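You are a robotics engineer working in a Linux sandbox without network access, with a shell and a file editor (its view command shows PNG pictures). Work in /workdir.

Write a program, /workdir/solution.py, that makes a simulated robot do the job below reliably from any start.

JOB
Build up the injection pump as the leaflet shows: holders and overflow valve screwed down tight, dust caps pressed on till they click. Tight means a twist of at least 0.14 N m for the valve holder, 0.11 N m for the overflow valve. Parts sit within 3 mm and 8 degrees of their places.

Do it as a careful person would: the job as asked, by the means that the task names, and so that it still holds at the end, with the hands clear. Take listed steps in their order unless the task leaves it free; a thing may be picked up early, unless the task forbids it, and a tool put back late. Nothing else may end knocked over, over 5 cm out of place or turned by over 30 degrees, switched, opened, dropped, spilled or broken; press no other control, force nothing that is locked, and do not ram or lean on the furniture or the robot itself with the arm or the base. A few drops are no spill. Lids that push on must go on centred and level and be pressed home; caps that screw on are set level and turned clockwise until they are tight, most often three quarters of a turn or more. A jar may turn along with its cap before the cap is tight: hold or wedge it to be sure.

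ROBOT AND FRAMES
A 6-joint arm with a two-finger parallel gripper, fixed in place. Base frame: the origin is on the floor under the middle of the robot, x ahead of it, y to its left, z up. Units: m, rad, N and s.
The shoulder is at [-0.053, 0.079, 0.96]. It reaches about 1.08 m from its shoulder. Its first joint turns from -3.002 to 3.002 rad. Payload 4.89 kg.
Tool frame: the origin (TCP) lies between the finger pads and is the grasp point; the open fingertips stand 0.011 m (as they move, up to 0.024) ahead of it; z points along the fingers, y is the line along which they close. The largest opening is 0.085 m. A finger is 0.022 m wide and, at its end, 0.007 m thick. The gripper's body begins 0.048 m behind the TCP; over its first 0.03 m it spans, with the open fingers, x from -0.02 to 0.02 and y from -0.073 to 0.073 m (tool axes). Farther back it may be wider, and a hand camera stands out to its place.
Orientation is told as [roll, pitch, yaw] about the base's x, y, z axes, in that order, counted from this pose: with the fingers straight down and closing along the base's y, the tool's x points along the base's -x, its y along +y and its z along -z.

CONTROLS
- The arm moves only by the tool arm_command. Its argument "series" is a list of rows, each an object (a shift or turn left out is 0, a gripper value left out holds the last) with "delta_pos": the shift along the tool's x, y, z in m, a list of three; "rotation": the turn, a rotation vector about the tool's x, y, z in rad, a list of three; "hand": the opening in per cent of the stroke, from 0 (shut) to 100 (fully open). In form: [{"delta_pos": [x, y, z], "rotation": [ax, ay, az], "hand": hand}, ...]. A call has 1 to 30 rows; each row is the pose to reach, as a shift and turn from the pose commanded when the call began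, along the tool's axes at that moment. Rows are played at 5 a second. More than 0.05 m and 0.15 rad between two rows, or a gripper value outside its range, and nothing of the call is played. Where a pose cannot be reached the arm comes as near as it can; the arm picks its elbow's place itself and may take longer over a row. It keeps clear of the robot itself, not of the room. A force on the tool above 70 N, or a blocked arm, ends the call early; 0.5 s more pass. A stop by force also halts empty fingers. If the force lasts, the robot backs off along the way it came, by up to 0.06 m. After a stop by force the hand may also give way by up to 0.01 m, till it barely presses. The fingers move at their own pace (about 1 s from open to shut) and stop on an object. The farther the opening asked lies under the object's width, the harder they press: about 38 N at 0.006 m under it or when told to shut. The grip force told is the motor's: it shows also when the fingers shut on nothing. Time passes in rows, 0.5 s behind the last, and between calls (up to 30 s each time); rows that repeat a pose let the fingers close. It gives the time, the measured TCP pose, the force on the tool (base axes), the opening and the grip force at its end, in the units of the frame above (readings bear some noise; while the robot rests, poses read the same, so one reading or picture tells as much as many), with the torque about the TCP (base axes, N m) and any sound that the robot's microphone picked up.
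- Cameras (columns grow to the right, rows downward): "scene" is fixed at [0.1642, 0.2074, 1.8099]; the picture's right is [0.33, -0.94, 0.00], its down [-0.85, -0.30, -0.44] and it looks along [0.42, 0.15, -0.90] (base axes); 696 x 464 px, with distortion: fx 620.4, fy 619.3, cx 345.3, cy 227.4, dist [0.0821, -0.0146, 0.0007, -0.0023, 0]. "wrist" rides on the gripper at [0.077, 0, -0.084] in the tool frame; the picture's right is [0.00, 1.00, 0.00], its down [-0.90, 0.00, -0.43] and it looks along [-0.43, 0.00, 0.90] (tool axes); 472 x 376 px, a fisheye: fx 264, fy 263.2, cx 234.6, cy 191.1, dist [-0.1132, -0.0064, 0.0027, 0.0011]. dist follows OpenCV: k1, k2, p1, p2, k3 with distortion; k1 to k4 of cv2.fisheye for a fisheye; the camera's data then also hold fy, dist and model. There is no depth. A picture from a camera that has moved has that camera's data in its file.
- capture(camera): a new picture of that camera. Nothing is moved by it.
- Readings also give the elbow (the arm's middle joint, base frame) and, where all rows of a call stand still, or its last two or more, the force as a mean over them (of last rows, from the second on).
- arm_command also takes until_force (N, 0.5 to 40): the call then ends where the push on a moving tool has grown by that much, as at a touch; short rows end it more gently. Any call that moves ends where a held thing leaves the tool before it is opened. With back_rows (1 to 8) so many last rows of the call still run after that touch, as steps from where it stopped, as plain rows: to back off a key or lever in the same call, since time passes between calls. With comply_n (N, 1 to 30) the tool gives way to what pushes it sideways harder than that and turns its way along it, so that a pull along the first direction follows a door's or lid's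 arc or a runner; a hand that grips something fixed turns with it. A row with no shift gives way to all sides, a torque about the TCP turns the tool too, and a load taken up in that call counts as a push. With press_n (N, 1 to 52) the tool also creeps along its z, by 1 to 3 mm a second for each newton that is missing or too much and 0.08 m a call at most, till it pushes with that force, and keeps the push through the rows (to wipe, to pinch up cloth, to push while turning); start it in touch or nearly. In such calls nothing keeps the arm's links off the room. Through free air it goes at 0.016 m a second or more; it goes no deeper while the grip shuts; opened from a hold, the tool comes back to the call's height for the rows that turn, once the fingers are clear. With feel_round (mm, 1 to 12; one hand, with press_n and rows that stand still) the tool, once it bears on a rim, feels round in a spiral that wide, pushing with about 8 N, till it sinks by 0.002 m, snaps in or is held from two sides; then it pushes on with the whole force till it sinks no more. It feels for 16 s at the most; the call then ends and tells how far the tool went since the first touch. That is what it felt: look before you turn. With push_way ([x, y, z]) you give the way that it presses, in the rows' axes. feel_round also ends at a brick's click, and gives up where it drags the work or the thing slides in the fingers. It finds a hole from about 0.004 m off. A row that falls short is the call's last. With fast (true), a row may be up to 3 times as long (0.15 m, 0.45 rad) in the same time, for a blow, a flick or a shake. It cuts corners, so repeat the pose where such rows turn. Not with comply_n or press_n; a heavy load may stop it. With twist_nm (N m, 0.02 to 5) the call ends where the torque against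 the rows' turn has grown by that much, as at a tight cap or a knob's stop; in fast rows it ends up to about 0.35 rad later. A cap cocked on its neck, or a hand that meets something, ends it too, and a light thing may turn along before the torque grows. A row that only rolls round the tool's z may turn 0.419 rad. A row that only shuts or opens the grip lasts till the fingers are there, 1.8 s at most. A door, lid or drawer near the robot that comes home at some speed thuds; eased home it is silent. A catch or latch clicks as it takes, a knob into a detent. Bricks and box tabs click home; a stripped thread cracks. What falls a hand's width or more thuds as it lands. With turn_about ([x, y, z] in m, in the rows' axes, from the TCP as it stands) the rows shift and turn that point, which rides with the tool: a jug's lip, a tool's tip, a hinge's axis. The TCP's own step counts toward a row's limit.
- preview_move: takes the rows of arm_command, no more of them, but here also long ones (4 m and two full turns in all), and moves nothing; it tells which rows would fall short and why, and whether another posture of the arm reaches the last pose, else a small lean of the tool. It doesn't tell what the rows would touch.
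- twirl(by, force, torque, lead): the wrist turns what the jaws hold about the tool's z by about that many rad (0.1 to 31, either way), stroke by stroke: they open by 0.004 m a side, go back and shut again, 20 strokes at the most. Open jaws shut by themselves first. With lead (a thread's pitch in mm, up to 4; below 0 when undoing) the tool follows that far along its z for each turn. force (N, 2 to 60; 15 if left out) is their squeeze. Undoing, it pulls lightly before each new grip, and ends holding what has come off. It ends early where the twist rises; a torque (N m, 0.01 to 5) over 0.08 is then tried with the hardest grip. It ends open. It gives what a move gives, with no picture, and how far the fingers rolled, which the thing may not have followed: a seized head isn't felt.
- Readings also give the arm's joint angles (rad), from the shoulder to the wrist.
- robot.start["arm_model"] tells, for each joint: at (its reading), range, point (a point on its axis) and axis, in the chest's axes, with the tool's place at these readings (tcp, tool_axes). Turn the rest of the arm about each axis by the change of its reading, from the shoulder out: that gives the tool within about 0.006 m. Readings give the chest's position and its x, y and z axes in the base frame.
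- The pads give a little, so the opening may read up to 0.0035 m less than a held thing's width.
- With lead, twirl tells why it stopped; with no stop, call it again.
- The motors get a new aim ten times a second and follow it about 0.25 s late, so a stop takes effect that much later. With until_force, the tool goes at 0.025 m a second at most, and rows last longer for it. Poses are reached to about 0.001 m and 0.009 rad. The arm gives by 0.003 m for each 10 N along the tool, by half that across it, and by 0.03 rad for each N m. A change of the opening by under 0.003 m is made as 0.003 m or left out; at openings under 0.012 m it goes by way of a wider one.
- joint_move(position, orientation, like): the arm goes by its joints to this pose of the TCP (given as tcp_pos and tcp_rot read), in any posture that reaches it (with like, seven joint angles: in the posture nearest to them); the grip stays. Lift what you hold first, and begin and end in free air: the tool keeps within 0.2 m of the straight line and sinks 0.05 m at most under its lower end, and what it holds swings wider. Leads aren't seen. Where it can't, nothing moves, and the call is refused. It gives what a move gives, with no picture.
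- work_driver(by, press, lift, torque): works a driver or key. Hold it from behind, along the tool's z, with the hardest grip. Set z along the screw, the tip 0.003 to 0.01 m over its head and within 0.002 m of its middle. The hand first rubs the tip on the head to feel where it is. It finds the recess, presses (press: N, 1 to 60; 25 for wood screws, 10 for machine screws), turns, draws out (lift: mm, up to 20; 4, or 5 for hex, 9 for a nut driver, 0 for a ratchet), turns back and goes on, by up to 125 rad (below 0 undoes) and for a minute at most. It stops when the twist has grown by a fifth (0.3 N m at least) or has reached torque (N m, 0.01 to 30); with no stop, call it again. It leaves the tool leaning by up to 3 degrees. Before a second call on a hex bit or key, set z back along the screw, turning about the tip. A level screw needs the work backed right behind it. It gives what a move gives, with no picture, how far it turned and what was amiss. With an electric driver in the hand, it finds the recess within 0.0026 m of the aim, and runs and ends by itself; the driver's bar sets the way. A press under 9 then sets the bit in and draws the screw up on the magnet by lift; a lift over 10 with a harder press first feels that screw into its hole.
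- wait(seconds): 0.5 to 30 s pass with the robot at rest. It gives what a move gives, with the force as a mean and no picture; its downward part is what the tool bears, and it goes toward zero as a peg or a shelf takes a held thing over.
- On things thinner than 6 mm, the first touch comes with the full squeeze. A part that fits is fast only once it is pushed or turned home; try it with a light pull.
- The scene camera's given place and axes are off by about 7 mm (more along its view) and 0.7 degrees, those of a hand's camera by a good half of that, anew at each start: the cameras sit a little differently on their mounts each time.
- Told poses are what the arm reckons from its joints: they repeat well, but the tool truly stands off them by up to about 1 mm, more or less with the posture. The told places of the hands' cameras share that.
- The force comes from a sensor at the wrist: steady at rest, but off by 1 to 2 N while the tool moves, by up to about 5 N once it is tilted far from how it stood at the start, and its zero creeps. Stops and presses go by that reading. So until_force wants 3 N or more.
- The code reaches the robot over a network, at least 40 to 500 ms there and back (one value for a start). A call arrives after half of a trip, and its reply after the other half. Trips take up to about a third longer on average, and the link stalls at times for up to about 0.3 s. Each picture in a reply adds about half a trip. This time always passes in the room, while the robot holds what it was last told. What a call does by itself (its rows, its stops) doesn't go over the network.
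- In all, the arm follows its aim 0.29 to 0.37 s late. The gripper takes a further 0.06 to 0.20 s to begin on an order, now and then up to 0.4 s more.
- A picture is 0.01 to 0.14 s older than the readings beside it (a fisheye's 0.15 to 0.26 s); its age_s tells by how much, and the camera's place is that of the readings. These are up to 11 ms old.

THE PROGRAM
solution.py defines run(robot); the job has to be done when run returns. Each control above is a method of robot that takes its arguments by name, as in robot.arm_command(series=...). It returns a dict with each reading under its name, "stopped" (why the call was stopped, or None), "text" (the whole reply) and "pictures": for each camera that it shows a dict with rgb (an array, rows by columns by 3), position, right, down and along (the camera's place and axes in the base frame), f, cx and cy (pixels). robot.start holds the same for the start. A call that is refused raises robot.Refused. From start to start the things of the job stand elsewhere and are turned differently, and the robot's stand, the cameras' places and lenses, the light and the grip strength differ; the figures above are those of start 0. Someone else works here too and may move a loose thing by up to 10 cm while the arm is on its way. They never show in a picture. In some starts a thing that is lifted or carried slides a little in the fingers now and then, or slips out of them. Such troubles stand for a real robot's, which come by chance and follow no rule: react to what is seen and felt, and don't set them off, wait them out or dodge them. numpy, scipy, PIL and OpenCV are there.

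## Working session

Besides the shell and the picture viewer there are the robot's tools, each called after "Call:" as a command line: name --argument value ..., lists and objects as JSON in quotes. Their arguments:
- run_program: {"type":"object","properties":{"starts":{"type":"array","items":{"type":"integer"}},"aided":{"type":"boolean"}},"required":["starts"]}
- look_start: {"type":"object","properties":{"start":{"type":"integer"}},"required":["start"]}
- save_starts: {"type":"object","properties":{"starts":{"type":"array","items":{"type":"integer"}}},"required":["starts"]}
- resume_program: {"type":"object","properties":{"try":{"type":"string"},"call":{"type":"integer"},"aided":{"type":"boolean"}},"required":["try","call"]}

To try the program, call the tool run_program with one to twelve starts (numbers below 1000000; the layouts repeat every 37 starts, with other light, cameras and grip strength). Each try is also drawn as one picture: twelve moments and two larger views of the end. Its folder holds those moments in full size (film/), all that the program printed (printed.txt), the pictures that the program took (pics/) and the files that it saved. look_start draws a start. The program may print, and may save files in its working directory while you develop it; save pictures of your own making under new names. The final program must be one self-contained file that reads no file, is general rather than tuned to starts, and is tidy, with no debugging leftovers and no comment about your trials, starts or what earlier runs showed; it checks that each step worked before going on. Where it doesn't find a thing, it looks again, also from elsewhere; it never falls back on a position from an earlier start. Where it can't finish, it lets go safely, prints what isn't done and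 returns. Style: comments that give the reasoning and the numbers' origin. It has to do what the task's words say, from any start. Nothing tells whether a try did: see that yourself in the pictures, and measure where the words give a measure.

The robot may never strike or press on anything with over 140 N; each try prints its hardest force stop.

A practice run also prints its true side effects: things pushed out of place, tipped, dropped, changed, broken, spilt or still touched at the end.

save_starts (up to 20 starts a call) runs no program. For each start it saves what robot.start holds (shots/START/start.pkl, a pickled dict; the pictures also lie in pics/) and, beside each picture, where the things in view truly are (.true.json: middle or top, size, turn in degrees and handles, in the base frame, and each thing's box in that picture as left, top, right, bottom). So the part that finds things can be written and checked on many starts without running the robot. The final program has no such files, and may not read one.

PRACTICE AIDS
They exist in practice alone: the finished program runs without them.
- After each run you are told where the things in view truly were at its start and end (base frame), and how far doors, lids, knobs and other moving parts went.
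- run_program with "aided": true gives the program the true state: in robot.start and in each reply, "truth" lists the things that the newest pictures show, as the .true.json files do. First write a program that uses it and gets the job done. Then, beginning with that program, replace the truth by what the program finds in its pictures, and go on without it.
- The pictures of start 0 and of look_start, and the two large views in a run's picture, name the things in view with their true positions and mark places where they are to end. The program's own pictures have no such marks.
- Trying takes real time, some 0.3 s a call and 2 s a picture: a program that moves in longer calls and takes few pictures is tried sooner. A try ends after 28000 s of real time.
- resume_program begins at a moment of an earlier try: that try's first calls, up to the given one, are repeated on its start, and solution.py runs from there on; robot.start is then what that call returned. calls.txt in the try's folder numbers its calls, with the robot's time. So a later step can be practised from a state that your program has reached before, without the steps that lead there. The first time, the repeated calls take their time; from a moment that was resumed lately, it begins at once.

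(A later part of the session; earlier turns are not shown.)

```bash
cd /workdir && sed -n 1400,2216p solution.py | head -420
```

```text
        return views


# ---------------------------------------------------------------------------------------------
# Choosing grips. Only an upright part, taken from above, goes to the pump. Any other is first
# stood on a free spot of the bench; if no grip allows that, it is laid down there.
# ---------------------------------------------------------------------------------------------

# For mounting: the width between the pads, and how high over the part's foot the fingertips may
# be. They have to stay above the pump when the part is in, so a valve is held by its stem.
MOUNTING_GRIPS = {"valve": (6.6, (22, 23.5)), "spring": (10.5, (8, 11, 14)),
                  "holder": (24, (14,)), "overflow": (19, (15,)), "cap": (17, (5, 8))}
STEEPEST = 66 * DEG      # at a greater lean the gripper's body meets the bench


class Grip:
    """A tool pose on a part. up is the direction in the tool's frame that is to point up when
    the part is put down; a grip for mounting gives none, as it keeps the part upright."""

    def __init__(self, part, tool, width, opening, up):
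        self.part, self.tool, self.width, self.opening = part, tool, width, opening
        aside = moved(inverse(tool), part.middle) * EY           # the pads centre the part
        self.held = Part(part.kind, shifted(inverse(tool) @ part.frame, -aside))
        self.mounts, self.up, self.way_out = up is None, self.held.axis if up is None else up, UP
        # A hexagon that is taken by its corners may roll onto its flats.
        flats, sides = widest_section(part.kind)[2:]
        self.narrowest = flats if sides and width < flats / 0.86 else width


def widest_section(kind):
    z0, z1, width, sides, _ = max(PROFILES[kind], key=lambda row: row[2] * (row[1] - row[0]))
    return z0 * MM, z1 * MM, width * MM, sides


def corner_drop(lean):
    """How much lower than its middle the corner of a leaning fingertip is."""
    return 11 * MM * np.sin(lean)


def mounting_options(part, lean):
    """Options are (cost, tool axes, width, fingertip places, their extra costs, up)."""
    width, heights = MOUNTING_GRIPS[part.kind]
    hexagon = is_hexagon(part.kind)
    aside, height = np.reshape(np.meshgrid([0] if hexagon else [0, -3, 3, -6, 6], heights), (2, -1))
    extra = abs(aside) / 5 + (height - heights[0]) / 6
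    offsets = np.stack([aside * MM, 0 * aside, height * MM + corner_drop(lean)], 1)
    for spin in np.arange(30, 390, 60 if hexagon else 15) * DEG:
        spun = part.frame @ pose(rotation=turn(spin * UP))
        yield 0.0, spun[:3, :3] @ leaning(lean), width * MM, moved(spun, offsets), extra, None


def pad_places(axes, middle):
    """Fingertip places round a point: the point's offsets across the pad and from its end."""
    across, deep = np.reshape(np.meshgrid(np.arange(-10, 10.1, 2.5), np.arange(-4, 17)), (2, -1))
    return middle + (deep[:, None] * axes[:, 2] - across[:, None] * axes[:, 0]) * MM, across, deep


def level_with(axis):
    """Up, in the tool's frame, when that axis lies level and the tool is as steep as can be."""
    return unit(axis * axis[2] - UP)


def side_options(part, stand):
    """Grips across the part's widest section, from any slant."""
    z0, z1, width, sides = widest_section(part.kind)
    first = 0 if sides else np.arctan2(*part.frame[2, 1::-1])     # with the pads side by side
    along = np.linspace(z0 - z1, z1 - z0, 41) / 2
    spins, slants = np.arange(0, 360, 30 if sides else 7.5), np.arange(-172.5, 181, 7.5)
    slanted = turn(slants[:, None] * DEG * EY) @ TOOL_DOWN
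    for spin, axes in ((spin, axes) for spin in spins
                       for axes in part.frame[:3, :3] @ turn((first + spin * DEG) * UP) @ slanted):
        if -axes[2, 2] < np.cos(STEEPEST) or abs(axes[2, 1]) > 0.55:
            continue
        axis = part.axis @ axes
        up = axis if stand else level_with(axis)
        if stand and part.kind == "spring" and up[2] > 0:         # either end may be its foot
            up = -up
        lean, new_lean = angle_between(axes[:, 2], -UP), angle_between(up, -UP)
        if new_lean > STEEPEST:
            continue
        # The pads touch the part along a line, of which 4 mm must lie well inside their edges.
        # Their ends are rounded, so a point counts in full only from 4 mm up the finger.
        places, across, deep = pad_places(axes, moved(part.frame, (z0 + z1) / 2 * UP))
        on_pad = ((abs(across[:, None] + along * axis[0] / MM) < 10)
                  * np.clip((deep[:, None] - along * axis[2] / MM - 1) / 3, 0, 1))
        length = on_pad.mean(1) * (z1 - z0) / MM
        extra = np.maximum(10 - length, 0) ** 2 / 10 + (abs(across) + abs(deep - 6)) / 12
        corners = bool(sides) and spin % 60 == 0
        cost = lean ** 2 + new_lean ** 2 + 0.3 * corners + 2 * abs(axes[2, 1])
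        yield (cost, axes, width / 0.866 if corners else width, places[length > 4],
               extra[length > 4], up)


def end_options(part):
    """Grips on both end faces, for a part that lies hard against something."""
    for flip, roll in itertools.product((90, -90), np.arange(0, 360, 10)):
        axes = part.frame[:3, :3] @ turn(roll * DEG * UP) @ turn(flip * DEG * EX)
        lean = angle_between(axes[:, 2], -UP)
        if lean < STEEPEST and abs(axes[2, 1]) < 0.55:
            places, across, deep = pad_places(axes, part.middle)
            good = (abs(across) < 8) & (deep > 1.5)
            extra = abs(across) / 6 + np.maximum(6 - deep, 0) / 3
            yield 2 + lean ** 2, axes, part.length, places[good], extra[good], -UP


def off_centre(options):
    """The level ones of the grips, with the hand set aside and opened wider: one finger then
    sweeps the part to the middle. The knuckles stand 65 mm out at any opening up to 64 mm, so
    this keeps them off a wall beside the part."""
    for (cost, axes, width, places, *rest), aside in itertools.product(options, (10, -10, 20, -20)):
        if abs(axes[2, 1]) < 0.1:
            yield cost + 7 + abs(aside) / 10, axes, width, places + aside * MM * axes[:, 1], *rest


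def slides_freely(bench, part, shift):
    """Whether nothing stands in the way of a part that is slid so far."""
    way = np.linspace(0, 1, 8)[:, None, None] * shift
    room = bench.room(part.skin() + 3 * MM * UP + way, part)
    return room.min() > min(room[0], 0) - MM


def squeeze_cost(room):
    """Fingertips like 3 mm of room, the sum of the errors of eye and arm; they need 1 mm."""
    return np.where(room < MM, np.inf, 0.8 * np.maximum(3 - room / MM, 0) ** 2)


def cheapest_grip(bench, part, options, failures):
    """The option and fingertip place that cost least, with the room round the hand counted in."""
    least, found = np.inf, None
    for cost, axes, width, places, extra, up in sorted(options, key=lambda option: option[0]):
        if cost >= least:
            break
        tools = pose(places - fingertip(width) * axes[:, 2], axes)
        joints = bench.kinematics.joints(tools)
        shut, body = hand_points(round(width, 3))
        # A middling wrist and a bent elbow move best.
        costs = cost + extra + 0.15 * abs(joints[:, 5]) + 6 * np.maximum(0.45 - joints[:, 2], 0)
        if up is not None:
            # Put down, the part should reach the bench first, or at least come within 2 mm of it.
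            foot = ((part.points() - tools[:, None, :3, 3]) @ axes @ up).min(1)
            costs += squeeze_cost(((shut @ up).min() - foot + 4 * MM) * 0.55)
            costs += squeeze_cost(((body @ up).min() - foot) / 3)
        for failure in failures:
            if gap_between(pose(rotation=axes), failure)[1] < 0.3:
                costs += 2 * (np.linalg.norm(tools[:, :3, 3] - failure[:3, 3], axis=1) < 0.02)
        good = (bench.kinematics.allowed(joints)
                & (tools[:, 2, 3] + (shut @ axes[2]).min() > bench.height))
        if not np.any(good & (costs < least)):
            continue
        aside = (places[0] - part.middle) @ axes[:, 1]
        if not slides_freely(bench, part, aside * axes[:, 1]):
            continue
        for gap, surcharge in ((6 * MM, 0), (4 * MM, 0.5), (2.5 * MM, 1.5)):
            opening = width + 2 * (gap + abs(aside))
            good &= costs + surcharge < least
            if opening > STROKE or not good.any():
                continue
            closing = [hand_points(round(on_the_way, 3))[0][::3]
                       for on_the_way in np.arange(width, opening, 14 * MM)]
            hand = np.vstack([hand_points(round(opening, 3))[0], *closing, body[::5]]) @ axes.T
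            # Heights are known best, and a light touch from above is harmless: hence the 1.5 mm.
            room = bench.room(tools[good, None, :3, 3] + hand + 1.5 * MM * UP, part, most=4 * MM)
            totals = costs[good] + surcharge + squeeze_cost(room)
            for index in np.argsort(totals)[::8]:
                if totals[index] < least:
                    grip = Grip(part, tools[good][index], width, opening, up)
                    total = totals[index] + way_out_cost(bench, grip)
                    if total < least:
                        least, found = total, grip
    return found


def way_out_cost(bench, grip):
    """Choose the way to and from the part: straight up if that is free, else along the fingers."""
    cost = squeeze_cost(bench.body_room(grip.tool, grip.opening) / 3)
    tips = hand_points(round(grip.opening, 3))[0]
    for way in (UP, unit(UP - grip.tool[:3, 2]), -grip.tool[:3, 2]) if cost < np.inf else ():
        path = [shifted(grip.tool, way * back) for back in np.array([6, 14, 24, 35, 50]) * MM]
        if all(bench.room(moved(tool, tips), grip.part) > MM
               and bench.body_room(tool, grip.opening) > 3 * MM for tool in path):
            grip.way_out = way
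            return cost
    return np.inf


def choose_grip(bench, part, failures, lean=0.0, rounds=0):
    """The grip that brings the part nearest to being mounted by a hand with that lean, or None.

    Extra handling costs as much as a tight fit. Laying a part down only puts off standing it up,
    which for a thin part is a tight fit anywhere; so it costs more with each round it has had.
    """
    standing, laying = 3, (9 if is_hexagon(part.kind) else 13) + 3 * rounds
    ways = [(standing, side_options(part, stand=True)), (laying, side_options(part, stand=False)),
            (laying, end_options(part))]
    options = [(handling + cost, *rest) for handling, way in ways for cost, *rest in way]
    mounting = mounting_options(part, lean) if part.axis[2] > 0.999 else []
    return cheapest_grip(bench, part, [*mounting, *options, *off_centre(options)], failures)


def touches(bench, part):
    """Ways to set the shut fingertips on a lying part, with a level edge across its back."""
    z0, z1, _, _ = widest_section(part.kind)
    back = np.array([*moved(part.frame, (z0 + z1) / 2 * UP)[:2], part.points()[:, 2].max()])
    tips, bearing = hand_points(0.0)[0], np.arctan2(*part.axis[1::-1])
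    for along, share, askew, lean, spin in itertools.product(
            (0, -0.3, 0.3), (0.5, 0.2, 0.8), (0, 20, -20, 40, -40, 60, -60),
            (15, -15, 30, -30, 45, -45, 60, -60), (0, 90, 180, 270)):
        axes = turn((bearing + askew * DEG) * UP) @ leaning(lean * DEG) @ turn(spin * DEG * UP)
        heights = tips @ axes[2]
        edge = tips[heights < heights.min() + 0.1 * MM]
        contact = edge.min(0) + share * np.ptp(edge, axis=0)
        tool = pose(back + along * (z1 - z0) * part.axis - axes @ contact, axes)
        if bench.room(moved(tool, tips), part) > 1.5 * MM:
            touch = Grip(part, tool, 0.0, 0.0, UP)
            if way_out_cost(bench, touch) < np.inf:
                yield touch


def choose_drag(bench, part):
    """For a part that lies in a corner too tight for any grip: a touch on it, and the shortest
    stroke to where it can be gripped. The stroke runs along its axis, so that it does not roll."""
    options = list(touches(bench, part)) if abs(part.axis[2]) < 0.5 else []
    rest = copy.copy(bench)
    rest.parts = [other for other in bench.parts if other is not part]
    for length, sign in itertools.product((0.025, 0.04, 0.06, 0.09), (1, -1)):
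        stroke = sign * length * unit(part.axis * [1, 1, 0])
        if not slides_freely(bench, part, stroke):
            continue
        shifts = np.linspace(0, 1, 8)[:, None] * stroke
        touch = next((touch for touch in options if all(
            rest.hand_room(tool, 0.0, None) > MM for tool in shifted(touch.tool, shifts))), None)
        if touch and choose_grip(rest, Part(part.kind, shifted(part.frame, stroke)), []):
            return touch, stroke
    return None


def free_spots(bench, near):
    """Bare spots of the bench within easy reach from above, the roomy and near ones first."""
    (left, front, _), (right, _, _) = bench.top.low + 0.06, bench.top.high - 0.06
    ticks = np.meshgrid(np.arange(left, right, 0.02), np.arange(front, 0.04, 0.02), 0)
    spots = moved(bench.pump.frame, np.stack(ticks, -1).reshape(-1, 3))
    room = np.min([thing.distance(spots + 5 * MM * UP)
                   for thing in bench.fixtures() + bench.parts], 0)
    reach = np.linalg.norm((spots - bench.kinematics.base)[:, :2], axis=1)
    cost = (np.linalg.norm(spots - near, axis=1) + 12 * np.maximum(0.05 - room, 0)
            + 3 * np.maximum(reach - 0.76, 0))
    good = (room > 0.028) & (reach > 0.42) & (reach < 0.86)
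    return spots[good][np.argsort(cost[good])]


def resting_places(bench, held, up, opening, now):
    """Tool poses that set the held part on a free spot with up pointing up, the best first."""
    level = turn(np.pi * EX) @ turn(unit(np.cross(up, -UP)) * angle_between(up, -UP))
    turns = turn(np.arange(24)[:, None] * 15 * DEG * UP) @ level
    tips, body = hand_points(round(opening, 3))
    foot = (held.points() @ up).min()
    enough = min(12 * MM, (body @ up).min() - foot - MM)
    from_above = moved(pose(0.03 * UP, bench.pump.frame[:3, :3] @ TOOL_DOWN), body)
    for spot in free_spots(bench, (now[:3, 3] + bench.port(2)) / 2)[:150]:
        # There must be room to take it again, and the spot where it lay has been of no use.
        if (bench.room(from_above + spot) < 0.01
                or np.hypot(*(moved(now, held.middle) - spot)[:2]) < 0.025):
            continue
        tools = pose(spot - turns @ (held.middle + (foot - held.middle @ up) * up), turns)
        joints = bench.kinematics.joints(tools)
        costs = np.abs(joints - bench.kinematics.joints(now))[:, 3:].sum(1) + abs(joints[:, 5])
        # A lying part can best be stood up when its top points at the robot.
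        costs -= 8 * turns @ held.axis @ unit((bench.kinematics.base - spot) * [1, 1, 0])
        good = bench.kinematics.allowed(joints)
        for tool in tools[good][np.argsort(costs[good])][:8]:
            if (bench.body_room(tool, opening) > enough
                    and bench.body_room(shifted(tool, 0.05 * UP), opening) > enough
                    and bench.room(moved(tool, tips) + 8 * MM * UP) > 4 * MM):
                yield tool


# ---------------------------------------------------------------------------------------------
# The job.
# ---------------------------------------------------------------------------------------------

# The leaflet's steps in their order, as (part, port).
STEPS = [*itertools.product(("valve", "spring", "holder"), range(4)), ("overflow", 4),
         *itertools.product(["cap"], range(4))]
# The height of a part's foot over the pump's top, found by touch: set in, and home.
SEATS = {"valve": (-20, -20), "spring": (-4, -4), "holder": (-3.3, -10.8),
         "overflow": (-3.3, -10.8), "cap": (23.6, 22.4)}
BENEATH = {"spring": "valve", "holder": "spring", "cap": "holder"}
TORQUES = {"holder": 0.22, "overflow": 0.18}     # over half as much again as the job asks for
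# Where the bench is looked at, in the pump's frame; a search also takes in its back.
STATIONS = [(-0.42, 0), (-0.42, -0.15), (-0.25, -0.02), (-0.22, -0.16), (-0.07, -0.12),
            (0.08, -0.12), (0.24, -0.16), (0.27, -0.02), (0.44, -0.16), (0.46, 0)]
BACK_STATIONS = [(0.46, 0.16), (0.26, 0.12), (0.08, 0.07), (-0.08, 0.07), (-0.26, 0.12),
                 (-0.44, 0.16)]
CLOSE, FAR = 0.145, 0.29                         # camera distances for one part and for many


def name_of(kind, index):
    return NAMES[kind] if kind == "overflow" else f"{NAMES[kind]} {index + 1}"


def top_height(kind, home=True):
    """How high over the pump's top the part ends; zero for no part."""
    return (SEATS[kind][home] + PROFILES[kind][-1][1]) * MM if kind else 0.0


def touch_point(lean):
    """Where the shut fingers touch a top: leaning, they do so near their lower edge."""
    return np.array([8 * MM * (lean > 0), 0, fingertip(0)])


class Finder(Mover):
    """Keeps track of the loose parts."""

    def __init__(self, robot):
        super().__init__(robot)
        self.mounted = {}
        self.surveys, self.search_due = 0, False

    def loose_parts(self, kind=None):
        return [part for part in self.bench.parts
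                if part not in self.mounted.values() and kind in (None, part.kind)]

    def grid(self, middle, length, width):
        ticks = np.meshgrid(np.arange(-length, length, CELL), np.arange(-width, width, CELL), 0)
        return (np.stack(ticks, -1)[:, :, 0] @ self.bench.pump.frame[:3, :3].T
                + [*middle[:2], self.bench.height])

    def survey(self, views=()):
        """Look over the whole bench; each further time from other places."""
        bench, pump, views = self.bench, self.bench.pump.frame, list(views)
        first, aside = not self.surveys, heading(np.array(2.4 * self.surveys))
        self.surveys, self.search_due = self.surveys + 1, False
        for station in STATIONS if first else STATIONS + BACK_STATIONS:
            place = moved(pump, [*station, 0] + 0.03 * aside * (not first))
            direction = pump[:3, :3] @ unit([0, -0.2, 1] + 0.25 * aside * (not first))
            with contextlib.suppress(Trouble):
                views.append(self.look_from(place, direction, FAR, ups=(0, 10, 20)))
        grid = self.grid(pump[:3, 3], 0.72, 0.36)
        if bench.top is None:
            bench.wood = wood_colour(views, bench.pump)
        evidence = [Evidence(view, bench) for view in views]
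        bench.boards = max(find_boards(evidence, bench, grid), bench.boards, key=len)
        if bench.top is None:
            bench.top, bench.leaflet = find_top_and_leaflet(evidence, bench, grid)
        del evidence
        self.refresh(views, grid)

    def refresh(self, views, grid):
        """Replace what is known of the parts over the grid by what the views show there."""
        bench = self.bench
        evidence = [Evidence(view, bench) for view in views]
        inside = [part for part in self.loose_parts()
                  if np.linalg.norm(grid[..., :2] - part.middle[:2], axis=-1).min() < CELL]
        unseen = [part for part in inside
                  if all(np.mean(one.worth(part.points()) > 0.08) < 0.8 for one in evidence)]
        bench.parts = [part for part in bench.parts if part not in inside]
        for one, part in itertools.product(evidence, bench.parts):
            one.spend(part)
        found = find_parts(evidence, bench, grid + 14 * MM * UP)
        bench.parts += found + [part for part in unseen
                                if all(new.distance(part.middle) > 5 * MM for new in found)]
        # A shadow can pass for a dark part, with a likeness of up to 0.5. So a faint find is
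        # dropped if the kit is complete without it.
        for kind in PROFILES:
            needed = sum(step[0] == kind and step not in self.mounted for step in STEPS)
            spare = sorted(self.loose_parts(kind), key=lambda part: -part.likeness)[needed:]
            bench.parts = [part for part in bench.parts
                           if part not in spare or part.likeness > 0.55]

    def look_twice(self, place, distance):
        """Two pictures, from above and from 35 degrees aside: between them they give heights."""
        first = self.look_from(place, UP, distance)

        def awkward(back):
            apart = angle_between(back, first.eye - place)
            return (((angle_between(back, UP) - 35 * DEG) / (10 * DEG)) ** 2
                    + (np.maximum(28 * DEG - apart, 0) / (5 * DEG)) ** 2)

        return [first, self.look(place, distance, awkward)]

    def look_round(self, place):
        """Look for parts as far round a place as one may have been moved or have rolled."""
        place = np.array([*place[:2], self.bench.height])
        # The pump would hide a place beside or under it, so look a little before it.
        while self.bench.pump.distance(place) < 0.02:
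            place -= 0.01 * self.bench.pump.frame[:3, 1]
        self.refresh(self.look_twice(place, FAR), self.grid(place, 0.15, 0.15))

    def inspect(self, part):
        """Measure a part in close-ups, and its neighbours with it."""
        views = self.look_twice(part.middle, CLOSE)
        self.refresh(views, self.grid(part.middle, 0.05, 0.05))
        found = min(self.loose_parts(part.kind), default=None,
                    key=lambda other: np.linalg.norm(other.middle - part.middle))
        if found is None or np.linalg.norm(found.middle - part.middle) > 0.025:
            self.look_round(part.middle)
            raise Trouble(f"the {NAMES[part.kind]} is no longer where it was")
        if found.kind == "cap" and self.is_open_at_top(found, views):
            self.bench.parts.remove(found)
            found = turned_over(found)
            self.bench.parts.append(found)
        return found

    def is_open_at_top(self, cap, views):
        """The open end of a cap is dark inside."""
        ends = [cap, turned_over(cap)]
        for end in ends:
            if hollowness(end, views) is None and abs(end.axis[2]) < 0.5:
                with contextlib.suppress(Trouble):
                    views.append(self.look_from(cap.middle, unit(end.axis + 0.8 * UP), CLOSE))
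        top, foot = (hollowness(end, views) for end in ends)
        # Half way between a closed end, at 0, and an open one that the light falls into, at 0.6.
        limit = 0.3
        return (limit if top is None else top) > (limit if foot is None else foot)


class Handler(Finder):
    """Takes loose parts and puts them down."""

    def __init__(self, robot):
```

```bash
cd /workdir && sed -n 1820,2216p solution.py; cat dev/rec2.py
```

```text
        super().__init__(robot)
        self.grip = None
        self.failures = []               # tool poses at which taking a part went wrong
        self.lost_at = None              # about where a part has slipped out of the fingers

    def choose(self, kind):
        """The handiest loose part of a kind: upright and near ones first, doubtful and stubborn
        ones last."""
        def effort(part):
            tries = sum(np.linalg.norm(tool[:3, 3] - part.middle) < 0.035 for tool in self.failures)
            return (0.7 * tries + (part.axis[2] < 0.999) + 3 * max(0.7 - part.likeness, 0)
                    + np.linalg.norm(part.middle - self.arm.tool[:3, 3]))

        for _ in range(3):
            if not self.loose_parts(kind):
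                self.survey()
        if not self.loose_parts(kind):
            raise GiveUp(f"no {NAMES[kind]} is to be found")
        return min(self.loose_parts(kind), key=effort)

    def fetch(self, kind, lean, rounds):
        """Take a part; tells whether it is now held ready for mounting, or was only set out."""
        part = self.choose(kind)
        self.failures.append(pose(part.middle))
        part = self.inspect(part)
        self.failures.pop()
        grip = choose_grip(self.bench, part, self.failures, lean, rounds) or self.make_room(part)
        if grip is None:
            return False
        self.failures.append(grip.tool)
        self.travel(shifted(grip.tool, 0.05 * grip.way_out), grip.opening)
        if has_moved(grip.part, Evidence(self.shoot(), self.bench)):
            raise Trouble(f"the {NAMES[grip.part.kind]} has moved")
        self.take(grip)
        self.failures.pop()
        if grip.mounts and grip.part is part:
            return True
        self.put_down()
        return False

    def make_room(self, part):
        """For a part that allows no grip: give a grip on a neighbour that can be taken away.
        Failing that, drag the part or a neighbour clear, and give None."""
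        def apart(other):
            return -np.inf if other is part else other.distance(part.points()).min()

        self.failures.append(pose(part.middle))
        crowd = sorted((other for other in self.loose_parts() if apart(other) < 0.025), key=apart)
        for other in crowd[1:]:
            if grip := choose_grip(self.bench, other, self.failures):
                return grip
        for other in crowd:
            if drag := choose_drag(self.bench, other):
                return self.drag(*drag)
        raise Trouble(f"there is no room to take the {NAMES[part.kind]}")

    def drag(self, touch, stroke):
        """Bear lightly on a part with the shut fingers, and draw it out of its corner."""
        self.arm.set_fingers(0)
        self.travel(shifted(touch.tool, 0.05 * touch.way_out))
        self.creep(touch.tool)
        start = self.arm.tool
        if gap_between(start, touch.tool)[0] < 5 * MM:       # else something other was in the way
            self.push(5, [*[start] * 5, *line(start, shifted(start, stroke), 2 * MM)])
        self.arm.go(shifted(self.arm.tool, 0.05 * touch.way_out))

    def take(self, grip):
        """From above the part: close in, grip and lift."""
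        self.grip = grip
        self.creep(grip.tool, force=5.0)
        if gap_between(self.arm.tool, grip.tool)[0] > 2.5 * MM:
            self.arm.go(shifted(self.arm.tool, 0.04 * grip.way_out))
            raise Trouble(f"the fingers did not get down to the {NAMES[grip.part.kind]}")
        # Along the pads the part stays where it is, even if the hand has fallen short.
        short = (grip.tool[:3, 3] - self.arm.tool[:3, 3]) @ self.arm.tool[:3, :3] * [1, 0, 1]
        self.arm.set_fingers(grip.narrowest - 6 * MM)
        # A narrower opening means that only an edge is pinched, a wider one that something
        # else is between the pads.
        if not grip.narrowest - 1.5 * MM < self.arm.opening < grip.width + 4.5 * MM:
            self.arm.set_fingers(grip.opening)
            self.arm.go(shifted(self.arm.tool, 0.04 * grip.way_out))
            raise Trouble(f"the fingers did not close on the {NAMES[grip.part.kind]}")
        self.load = Part(grip.part.kind, shifted(grip.held.frame, short))
        self.bench.parts = [part for part in self.bench.parts if part is not grip.part]
        self.arm.play(self.way_up())
        self.check_load()

    def way_up(self):
        """Poses that lift the part by 35 mm. A falling part can bounce twice that far aside, so
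        near the bench's edge they first lead inwards, as low as there is room."""
        tool, top = self.arm.tool, self.bench.top
        up = min(0.05, 0.035 / self.grip.way_out[2]) * self.grip.way_out
        place = moved(inverse(top.frame) @ tool, self.load.middle)[:2]
        inward = top.frame[:3, :2] @ (place.clip(top.low[:2] + 0.09, top.high[:2] - 0.09) - place)
        for first, second in itertools.combinations_with_replacement((0.3, 0.6, 1), 2):
            start, end, last = shifted(tool, [first * up, second * up + inward, up + inward])
            across = line(start, end, 0.01)
            if inward.any() and all(self.room_at(step) > 7 * MM for step in across):
                return [*line(tool, start, 0.015), start, *across, *line(end, last, 0.015)]
        return line(tool, shifted(tool, up), 0.015)

    def holding(self):
        """Empty fingers would have closed to the 6 mm less that they were told."""
        return self.arm.opening > self.grip.narrowest - 4 * MM

    def check_load(self):
        if not self.holding():
            raise Trouble(f"the {NAMES[self.load.kind]} slipped out of the fingers")

    def let_go(self):
        self.arm.set_fingers(self.arm.opening + 10 * MM)
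        part, self.load = Part(self.load.kind, self.arm.tool @ self.load.frame), None
        return part

    def resting_place(self):
        """Where the carried part can be put down, if need be where it lay; and the way out."""
        tools = resting_places(self.bench, self.load, self.grip.up, self.arm.opening + 10 * MM,
                               self.arm.tool)
        for tool in itertools.islice(tools, 0, 30, 3):
            if self.route(shifted(tool, CLEAR * UP)):
                return tool, UP
        self.failures.append(self.grip.tool)
        return self.grip.tool, self.grip.way_out

    def put_down(self):
        """Set the carried part on the bench.

        If it touches down too early, something unknown is there, and the spot counts as taken
        till it is looked at. If it does so on another spot too, the part has slid in the fingers.
        """
        for last_try in (False, True):
            tool, way_out = self.resting_place()
            self.travel(shifted(tool, CLEAR * way_out))
            self.check_load()
            self.creep(shifted(tool, -4 * MM * UP), slowly=12 * MM)
            self.check_load()
            if last_try or self.arm.tool[2, 3] < tool[2, 3] + 9 * MM:
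                break
            self.rise(CLEAR)
            spot = [*moved(tool, self.load.middle)[:2], self.bench.height]
            self.bench.parts.append(Part(self.load.kind, pose(spot)))
        self.bench.parts.append(squared(self.let_go(), self.bench))
        self.arm.go(self.raised(shifted(self.arm.tool, 0.05 * way_out), 0), 0.02)

    def back_off(self):
        """After a trouble: note a loss, and get the hand clear."""
        if self.load is not None and not self.holding():
            # The fingers take a while to close on nothing, so the part left some 80 mm earlier.
            back = self.grip.tool[:3, 3] - self.arm.tool[:3, 3]
            self.lost_at = self.arm.tool[:3, 3] + unit(back) * min(0.08, np.linalg.norm(back))
            self.load = None
        if self.arm.tool[2, 3] < self.bench.height + PUMP_TOP + 0.09:
            with contextlib.suppress(Trouble):
                self.rise(0.05)

    def recover(self):
        """Empty the hand, and find again what has slipped out of it."""
        if self.load is not None:
            self.put_down()
        if self.lost_at is not None:
            place, self.lost_at = self.lost_at, None
            known = len(self.loose_parts(self.grip.part.kind))
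            self.look_round(place)
            self.search_due |= len(self.loose_parts(self.grip.part.kind)) <= known
        if self.search_due:
            self.survey()


class Fitter(Handler):
    """Mounts the parts on the pump."""

    def __init__(self, robot):
        super().__init__(robot)
        self.too_high = []               # by how much each mounted part felt too high

    def bias(self):
        """Eye and touch differ by up to 2 mm in height, but alike at all ports."""
        return np.median(self.too_high or 0)

    def outward(self, index):
        """Axes whose x points from the robot to a port."""
        return turn(np.arctan2(*(self.bench.port(index) - self.kinematics.base)[1::-1]) * UP)

    def lean_at(self, index, height=0.08, point=touch_point, elbow=0.25):
        """How far the hand must lean outwards to bring a point so high over a port.

        Upright, it reaches about 0.89 m; each degree adds 4.6 mm. The fingertips do not work
        higher than 0.08 m over the pump.
        """
        for lean in np.arange(0, 25, 0.5) * DEG:
            axes = self.outward(index) @ leaning(lean)
            tool = pose(self.bench.port(index) + height * UP - axes @ point(lean), axes)
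            if self.kinematics.joints(tool)[2] > elbow:
                return lean
        raise GiveUp("the pump is out of reach")

    def over_port(self, index, height, point):
        """The tool pose that has a point of the tool's frame so high over a port."""
        axes = self.outward(index) @ leaning(self.lean_at(index))
        return pose(self.bench.port(index) + height * UP - axes @ point, axes)

    def height_of(self, point, index):
        return moved(self.arm.tool, point)[2] - self.bench.port(index)[2]

    def insert(self, index):
        """Lower the carried part into or onto a port till it rests on its seat."""
        kind, foot = self.load.kind, self.load.frame[:3, 3]
        seat, rim = SEATS[kind][0] * MM, top_height(BENEATH.get(kind))
        above = self.over_port(index, rim + 5 * MM, foot)
        # A part that slips should fall a short way, and on the bare bench. So it is carried low,
        # and it comes over the pump only at the end, from the front.
        front = shifted(above, -0.11 * self.bench.pump.frame[:3, 1])
        front[2, 3] = self.cruising(front)
        if self.room_at(front) > 15 * MM:
            self.travel(front)
        self.travel(shifted(above, 0.02 * UP))
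        self.check_load()
        if not self.creep(above, slowly=3 * MM):
            self.arm.settle(above)
            self.creep(self.over_port(index, seat - 1.5 * MM, foot), slowly=0.05, force=7.0)
        if self.holding() and self.height_of(foot, index) > seat + 1.5 * MM:
            # The part bears on a rim, so the hand feels round for the way in.
            self.push(8, [self.arm.tool] * 5, feel_round=3)
        self.check_load()
        # A thread has to be at its start. Other parts are 9 mm or more too high on a rim, and
        # from less they drop home. One that sank 3 mm aside has turned in the fingers or slid off.
        aside = np.hypot(*(moved(self.arm.tool, foot) - self.bench.port(index))[:2])
        short = self.height_of(foot, index) - seat
        if aside > 3 * MM or short > (1.5 if kind in TORQUES else 6) * MM:
            raise Trouble(f"the {NAMES[kind]} did not go in")

    def feel_top(self, kind, index):
        """Touch what stands in a port with the shut fingers; gives its height over the pump."""
        tip, rim = touch_point(self.lean_at(index)), top_height(BENEATH.get(kind))
        above = self.over_port(index, rim + PROFILES[kind][-1][1] * MM + 5 * MM, tip)
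        if self.arm.tool[2, 3] < above[2, 3]:
            self.rise(above[2, 3] - self.arm.tool[2, 3])
        self.travel(above)
        self.arm.set_fingers(0)
        # Go slowly from just above where the part is hoped to be.
        for low in (top_height(kind) - 3 * MM, -2 * MM):
            if self.creep(self.over_port(index, low, tip), slowly=8 * MM):
                break
        return self.height_of(tip, index) - self.bias()

    def straddle(self, kind, index):
        """Bring the open fingers down round the hexagon of a part that stands in its port."""
        opening = widest_section(kind)[2] / 0.866 + 8 * MM
        tip = fingertip(opening) * UP
        self.rise(0.03)
        self.travel(self.over_port(index, top_height(kind, home=False) + 8 * MM, tip), opening)
        if self.creep(self.over_port(index, 12 * MM, tip), slowly=0):
            raise Trouble(f"the fingers do not get round the {NAMES[kind]}")

    def screw(self, index, turns, torque):
        """Twirl the part between the fingers by each of the angles; gives what stopped that."""
        def tilt(angle):
            pads = pose(moved(self.arm.tool, 0.018 * UP))
            swing = pose(rotation=turn(-angle * self.outward(index)[:, 1]))
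            if angle:
                self.arm.go(pads @ swing @ inverse(pads) @ self.arm.tool)

        # The hand rolls about its own axis, so at a far port it stands as upright as it can.
        spare = self.lean_at(index) - self.lean_at(index, 0.036, lambda _: np.zeros(3), 0.19)
        if spare and self.load is not None:
            self.let_go()
        self.load = stopped = None
        tilt(-spare)
        for by in turns:
            # Both threads advance about 2 mm a turn.
            stopped = stopped or self.arm.order(self.robot.twirl, by=by, force=15, torque=torque,
                                                lead=2 * np.sign(by))
        if turns[0] < 0:
            self.arm.set_fingers(self.arm.opening + 8 * MM)      # undoing may end in a hold
        tilt(spare)
        return stopped

    def tighten(self, kind, index):
        """Screw the part down; tells whether the wrist felt the torque."""
        if self.load is None:
            self.straddle(kind, index)
        # The threads are some 22 rad long, more than one call does. Beyond 28 rad the
        # fingertips, which follow the thread, would come down on the pump.
        return "torque asked for" in str(self.screw(index, (19, 9), TORQUES[kind]))

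    def press_cap(self):
        """With the shut fingers on the cap, press ever harder; tells whether it clicked.

        Push fits take 5 to 45 N, and the arm can press with 52 N.
        """
        for force in (12, 22, 32, 42, 52):
            if not self.arm.clicked:
                self.push(force, [self.arm.tool] * 8)
        return self.arm.clicked

    def take_out(self, kind, index, top):
        """Take a part that sits wrongly in a port back to the bench."""
        if kind in TORQUES:
            self.straddle(kind, index)
            self.screw(index, (-19, -19), 2 * TORQUES[kind])
            top = self.feel_top(kind, index)
            if top < top_height(kind, home=False) - 2 * MM:
                raise Trouble(f"the {NAMES[kind]} is still in its thread")
        self.rise(0.02)
        width, heights = MOUNTING_GRIPS[kind]
        foot = top - PROFILES[kind][-1][1] * MM
        height = max(foot + heights[0] * MM, 2 * MM) + corner_drop(self.lean_at(index))
        tool = self.over_port(index, height, fingertip(width * MM) * UP)
        part = Part(kind, pose(self.bench.port(index) + foot * UP))
        grip = Grip(part, tool, width * MM, (width + 14) * MM, None)
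        self.travel(pose([*tool[:2, 3], self.arm.tool[2, 3]], tool[:3, :3]), grip.opening)
        self.take(grip)
        self.put_down()

    def mount(self, kind, index):
        """Do one step of the leaflet. What comes next is told by the height felt at the port."""
        empty, home = top_height(BENEATH.get(kind)), top_height(kind)
        set_in = top_height(kind, home=False)
        bare, fastened, rounds, efforts, troubles = True, False, 0, 0, []
        for _ in range(36):
            try:
                self.recover()
                if bare:
                    if not self.fetch(kind, self.lean_at(index), rounds):
                        rounds += 1
                        continue
                    bare = fastened = self.arm.clicked = False
                    self.insert(index)
                    if kind in TORQUES:
                        fastened = self.tighten(kind, index)
                    else:
                        self.let_go()
                top = self.feel_top(kind, index)
                fast = fastened or set_in == home or (kind == "cap" and self.arm.clicked)
                bare = top < empty + 2 * MM
                # The first part to go in is a valve, which is either home or far from it.
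                if fast and not bare and abs(top - home) < (2.5 if self.too_high else 4) * MM:
                    self.too_high.append(top + self.bias() - home)
                    part = Part(kind, pose(self.bench.port(index) + SEATS[kind][1] * MM * UP))
                    self.mounted[kind, index] = part
                    self.bench.parts.append(part)
                    return self.rise(0.03)
                if bare:
                    self.rise(0.03)
                elif not fast and top < set_in + 2.5 * MM and efforts < 3:
                    efforts += 1
                    fastened = self.press_cap() if kind == "cap" else self.tighten(kind, index)
                else:
                    fastened, self.arm.clicked, efforts = False, False, 0
                    self.take_out(kind, index, top)
            except Trouble as trouble:
                if str(trouble) not in troubles:
                    print(f"{name_of(kind, index)}: {trouble}")
                troubles.append(str(trouble))
                # When much goes wrong, what is known of the bench may be out of date.
                self.search_due |= len(troubles) % 4 == 0
                self.back_off()
        raise GiveUp(f"too many attempts went wrong with the {name_of(kind, index)}")

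    def get_ready(self):
        for _ in range(3):
            try:
                return self.survey(self.measure_pump())
            except Trouble as trouble:
                print(trouble)
                self.back_off()
        raise GiveUp("the pump could not be measured")

    def retire(self):
        """Put down what is still in the hand, and end high over the bench."""
        for attempt in range(4):
            try:
                if self.load is not None and attempt < 2:
                    self.put_down()
                elif self.load is not None:
                    # There is no way to a free spot, so the part is set on what is beneath it.
                    tool = self.arm.tool
                    self.creep(shifted(tool, (self.bench.height - tool[2, 3]) * UP))
                    self.let_go()
                    self.rise(CLEAR)
                return self.travel(self.raised(self.arm.tool, self.bench.height + 0.3), NARROW)
            except Trouble:
                self.back_off()


def run(robot):
    fitter = Fitter(robot)
    try:
        fitter.get_ready()
        for kind, index in STEPS:
            fitter.mount(kind, index)
    except GiveUp as reason:
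        print(f"Stopping: {reason}.")
    finally:
        fitter.retire()
        left = [name_of(*step) for step in STEPS if step not in fitter.mounted]
        print(f"Not done: {', '.join(left)}." if left else "The pump is built up.")
# development only: logs every call
import pickle, time, traceback, os, resource
np.set_printoptions(precision=4,suppress=True,linewidth=200)
TN={'delivery valve':'valve','delivery spring':'spring','valve holder':'holder','dust cap':'cap','overflow valve':'overflow'}
class Rec:
    def __init__(s,robot):
        s.robot=robot; s.start=robot.start; s.Refused=robot.Refused; s.truth=robot.start.get('truth'); s.log=open('log.txt','w'); s.n=0; s.last=robot.start; s.t0=time.time(); s.f=open('shots.stream','wb')
    def __getattr__(s,name):
        def call(**kw):
            t=time.time(); o=getattr(s.robot,name)(**kw); s.n+=1
            if name=='capture':
                s.truth=o.get('truth'); p=o['pictures'][kw['camera']]
                pickle.dump(dict(n=s.n,pic={k:v for k,v in p.items() if k!='rgb'},truth=o.get('truth'),opening=s.last['opening']),s.f); s.f.flush(); txt=''
            else:
                s.last=o
                skip=('text','truth','pictures','joint angles','elbow',"joints allow a turn about the tool's z of",'chest position','chest axes','torque','mean force')
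                txt=' '.join(f'{k}={v}' for k,v in o.items() if k not in skip and v is not None and not k.startswith('stopped in')).replace('the force on the tool changed by as much as was asked; the commanded pose now lies on the row\'s line, as far along as the tool got','FORCE')
            a={k:(v if k!='series' else (len(v),v[0].get('hand') and round(v[0]['hand']*.85,1))) for k,v in kw.items()}
            s.log.write(f'{s.n} [{time.time()-s.t0:.0f}] {name} {list(a.values())} -> {txt}\n'); s.log.flush()
            return o
        return call
REC=FIT=None
def LOG(*a):
    if REC: REC.log.write('# '+' '.join(str(x) for x in a)+'\n'); REC.log.flush()
def nearest_truth(part):
    T=[t for t in REC.truth or [] if TN.get(t['name'])==part.kind]
    return min(T,key=lambda t:np.linalg.norm(t['centre']-part.middle),default=None)
def INHAND(f):
    if REC.truth is None: return
    f.shoot(); p=Part(f.load.kind,f.arm.tool@f.load.frame); t=nearest_truth(p)
    if t: LOG('inhand',p.kind,'err',((t['centre']-p.middle)@f.arm.tool[:3,:3]*1000).round(1),'tilt',t['tilt'],'exp %.0f'%(angle_between(p.axis,UP)/DEG),'open',f.arm.opening)
def state(tag):
    b=FIT.bench
    pickle.dump(dict(state=tag,n=REC.n,corr=FIT.correction,pump=b.pump.frame,boards=[(B.frame,B.boxes/MM) for B in b.boards],top=b.top and b.top.boxes/MM,leaflet=b.leaflet.frame,parts=[(p.kind,p.frame) for p in b.parts],wood=b.wood,mounted=list(FIT.mounted)),REC.f); REC.f.flush()
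def wrap(cls,name,after):
    old=getattr(cls,name)
    def new(self,*a,**k):
        r=old(self,*a,**k); after(self,r,*a); return r
    setattr(cls,name,new)
def _insp(self,r,*a):
    t=nearest_truth(r)
    LOG('inspected',r.kind,r.middle,'tilt %.0f'%(angle_between(r.axis,UP)/DEG),*(('err',((r.middle-t['centre'])*1000).round(1),'true tilt',t['tilt']) if t else ()))
wrap(Finder,'inspect',_insp)
wrap(Finder,'refresh',lambda s,r,*a:(state('refresh'),LOG('loose',''.join(sorted(p.kind[0] for p in s.loose_parts())))))
wrap(Fitter,'mount',lambda s,r,*a:LOG('MOUNTED',*a,'clock',REC.last['clock']))
_init=Fitter.__init__
def _new(self,robot):
    global FIT; _init(self,robot); FIT=self
Fitter.__init__=_new
_run=run
def run(robot):
    global REC
    REC=Rec(robot); pickle.dump(dict(start={k:v for k,v in robot.start.items() if k!='pictures'}),REC.f)
    try: _run(REC)
    except Exception: traceback.print_exc(); LOG(traceback.format_exc())
    print('real %.0f cpu %.0f rss %.0f'%(time.time()-REC.t0,time.process_time(),resource.getrusage(resource.RUSAGE_SELF).ru_maxrss/1024))
```

```bash
cd /workdir && grep -n -B3 -A8 twirl runs/035_start138/calls.txt | awk -F'[-:]' '{ $1=""; print}' | tr '\n' ';' | cut -c1-3000; echo; cat build.py; sed -n '/^class Bench/,/^# ----/p' solution.py | head -120
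```

```text
 352 723.0 s arm_command; 353 724.0 s arm_command; 354 730.1 s arm_command; 355 796.2 s twirl; 356 817.6 s twirl; 357 819.1 s arm_command; 358 820.2 s arm_command; 359 821.7 s arm_command; 360 825.9 s arm_command; 361 827.0 s arm_command; 362 830.5 s arm_command; 363 831.8 s arm_command; 364 831.9 s capture;  ; 401 903.8 s arm_command; 402 904.7 s arm_command; 403 910.9 s arm_command; 404 974.9 s twirl; 405 996.1 s twirl; 406 997.6 s arm_command; 407 998.7 s arm_command; 408 1000.2 s arm_command; 409 1004.5 s arm_command; 410 1005.6 s arm_command; 411 1008.9 s arm_command; 412 1010.2 s arm_command; 413 1010.3 s capture;  ; 450 1078.1 s arm_command; 451 1079.0 s arm_command; 452 1085.3 s arm_command; 453 1149.1 s twirl; 454 1173.9 s twirl; 455 1175.4 s arm_command; 456 1179.0 s arm_command; 457 1180.5 s arm_command; 458 1184.6 s arm_command; 459 1185.7 s arm_command; 460 1188.3 s arm_command; 461 1189.7 s arm_command; 462 1189.8 s capture;  ; 515 1293.1 s arm_command; 516 1294.0 s arm_command; 517 1300.2 s arm_command; 518 1364.0 s twirl; 519 1387.2 s twirl; 520 1388.7 s arm_command; 521 1391.3 s arm_command; 522 1392.8 s arm_command; 523 1397.1 s arm_command; 524 1398.2 s arm_command; 525 1401.2 s arm_command; 526 1402.5 s arm_command; 527 1402.7 s capture;  ; 554 1462.5 s arm_command; 555 1465.0 s arm_command; 556 1467.9 s arm_command; 557 1531.3 s twirl; 558 1552.1 s twirl; 559 1553.2 s arm_command; 560 1554.4 s arm_command; 561 1555.9 s arm_command; 562 1558.7 s arm_command; 563 1559.8 s arm_command; 564 1562.5 s arm_command; 565 1564.0 s arm_command; 566 1564.1 s capture;

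import glob,sys,re
def source(extra=()):
    return '\n\n'.join(open(f).read().rstrip('\n')+'\n' for f in sorted(glob.glob('/workdir/src/s*.py'))+list(extra))
if __name__=='__main__':
    s=source(sys.argv[1:])
    if not sys.argv[1:]:
        s=''.join(l for l in s.splitlines(True) if not re.match(r'\s*(LOG|INHAND)\(',l) and not l.rstrip().endswith('# dev'))
    open('/workdir/solution.py','w').write(s)
class Bench:
    """What is known to stand on the bench, and how far the robot keeps from it."""

    def __init__(self, kinematics):
        self.kinematics = kinematics
        self.height = 0.74               # a usual bench; measured once the pump is found
        self.top = None
        self.wood = None
        self.pump = None
        self.leaflet = None
        self.boards = []
        self.parts = []

    def port(self, index):
        return moved(self.pump.frame, [PORT_X[index], 0, PUMP_TOP])

    def fixtures(self):
        return [s for s in (self.pump, self.leaflet, *self.boards) if s is not None]

    def levels_near(self, place, radius):
        """The heights of the tops that a part near this place may rest on."""
        tops = [Solid(solid.frame, solid.boxes[:1] / MM) for solid in (self.pump, *self.boards)]
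        return [self.height, *{self.height + top.boxes[0, 2, 1] for top in tops
                               if top.distance(place) < radius}]

    def likelihood(self, part):
        """A part neither sinks into things nor hangs in the air, and it is seldom tilted."""
        def apart(points):
            return min(solid.distance(points).min() for solid in (self.pump, *self.boards))

        points = part.skin()
        prop, lowest = apart(points), points[:, 2].min()
        sunk = -min(prop, lowest - self.height)
        hanging = min(apart(np.array([[*part.middle[:2], lowest]])), lowest - self.height)
        upright = abs(part.axis[2])
        tilted = 0.001 < upright < 0.99999 or 0.001 < abs(part.frame[2, 1]) * (upright < 0.5)
        return ((1 - np.clip((max(sunk, hanging) - 2.5 * MM) / 0.02, 0, 0.3))
                * (1 if not tilted else 0.96 if prop < 4 * MM else 0.85))

    def room(self, points, skip=None, most=0.03):
        """The least distance of each set of points from anything but the skipped part."""
        least = np.minimum(most, points[..., 2] - self.height)
        low, high = (pick(points.reshape(-1, 3), 0) for pick in (np.min, np.max))
        for thing in self.fixtures() + self.parts:
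            if thing is not skip and thing.near((low + high) / 2,
                                                most + np.linalg.norm(high - low) / 2):
                near = thing.near(points, most)
                least[near] = np.minimum(least[near], thing.distance(points[near]))
        return least.min(-1)

    def body_room(self, tool, opening, forearm=0.06):
        """Room round the robot without its fingertips; below zero for a pose out of reach.

        The forearm is some 40 mm thick from its axis; only in passing may the hand come that near.
        """
        joints = self.kinematics.joints(tool)
        if not self.kinematics.allowed(joints, slack=0.05):
            return -1.0
        body = moved(tool, hand_points(round(opening, 3))[1])
        balls = self.kinematics.balls(joints)
        own = np.linalg.norm(body[::5, None] - balls[:8], axis=-1).min() - forearm
        return min(self.room(body), self.room(balls, most=0.09) - 0.06, own)

    def hand_room(self, tool, opening, load, **options):
        """Room round the whole robot with what it carries."""
        tips = hand_points(round(opening, 3))[0]
        if load is not None:
            tips = np.vstack([tips, load.points()])
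        return min(self.room(moved(tool, tips)), self.body_room(tool, opening, **options))


# ---------------------------------------------------------------------------------------------
```

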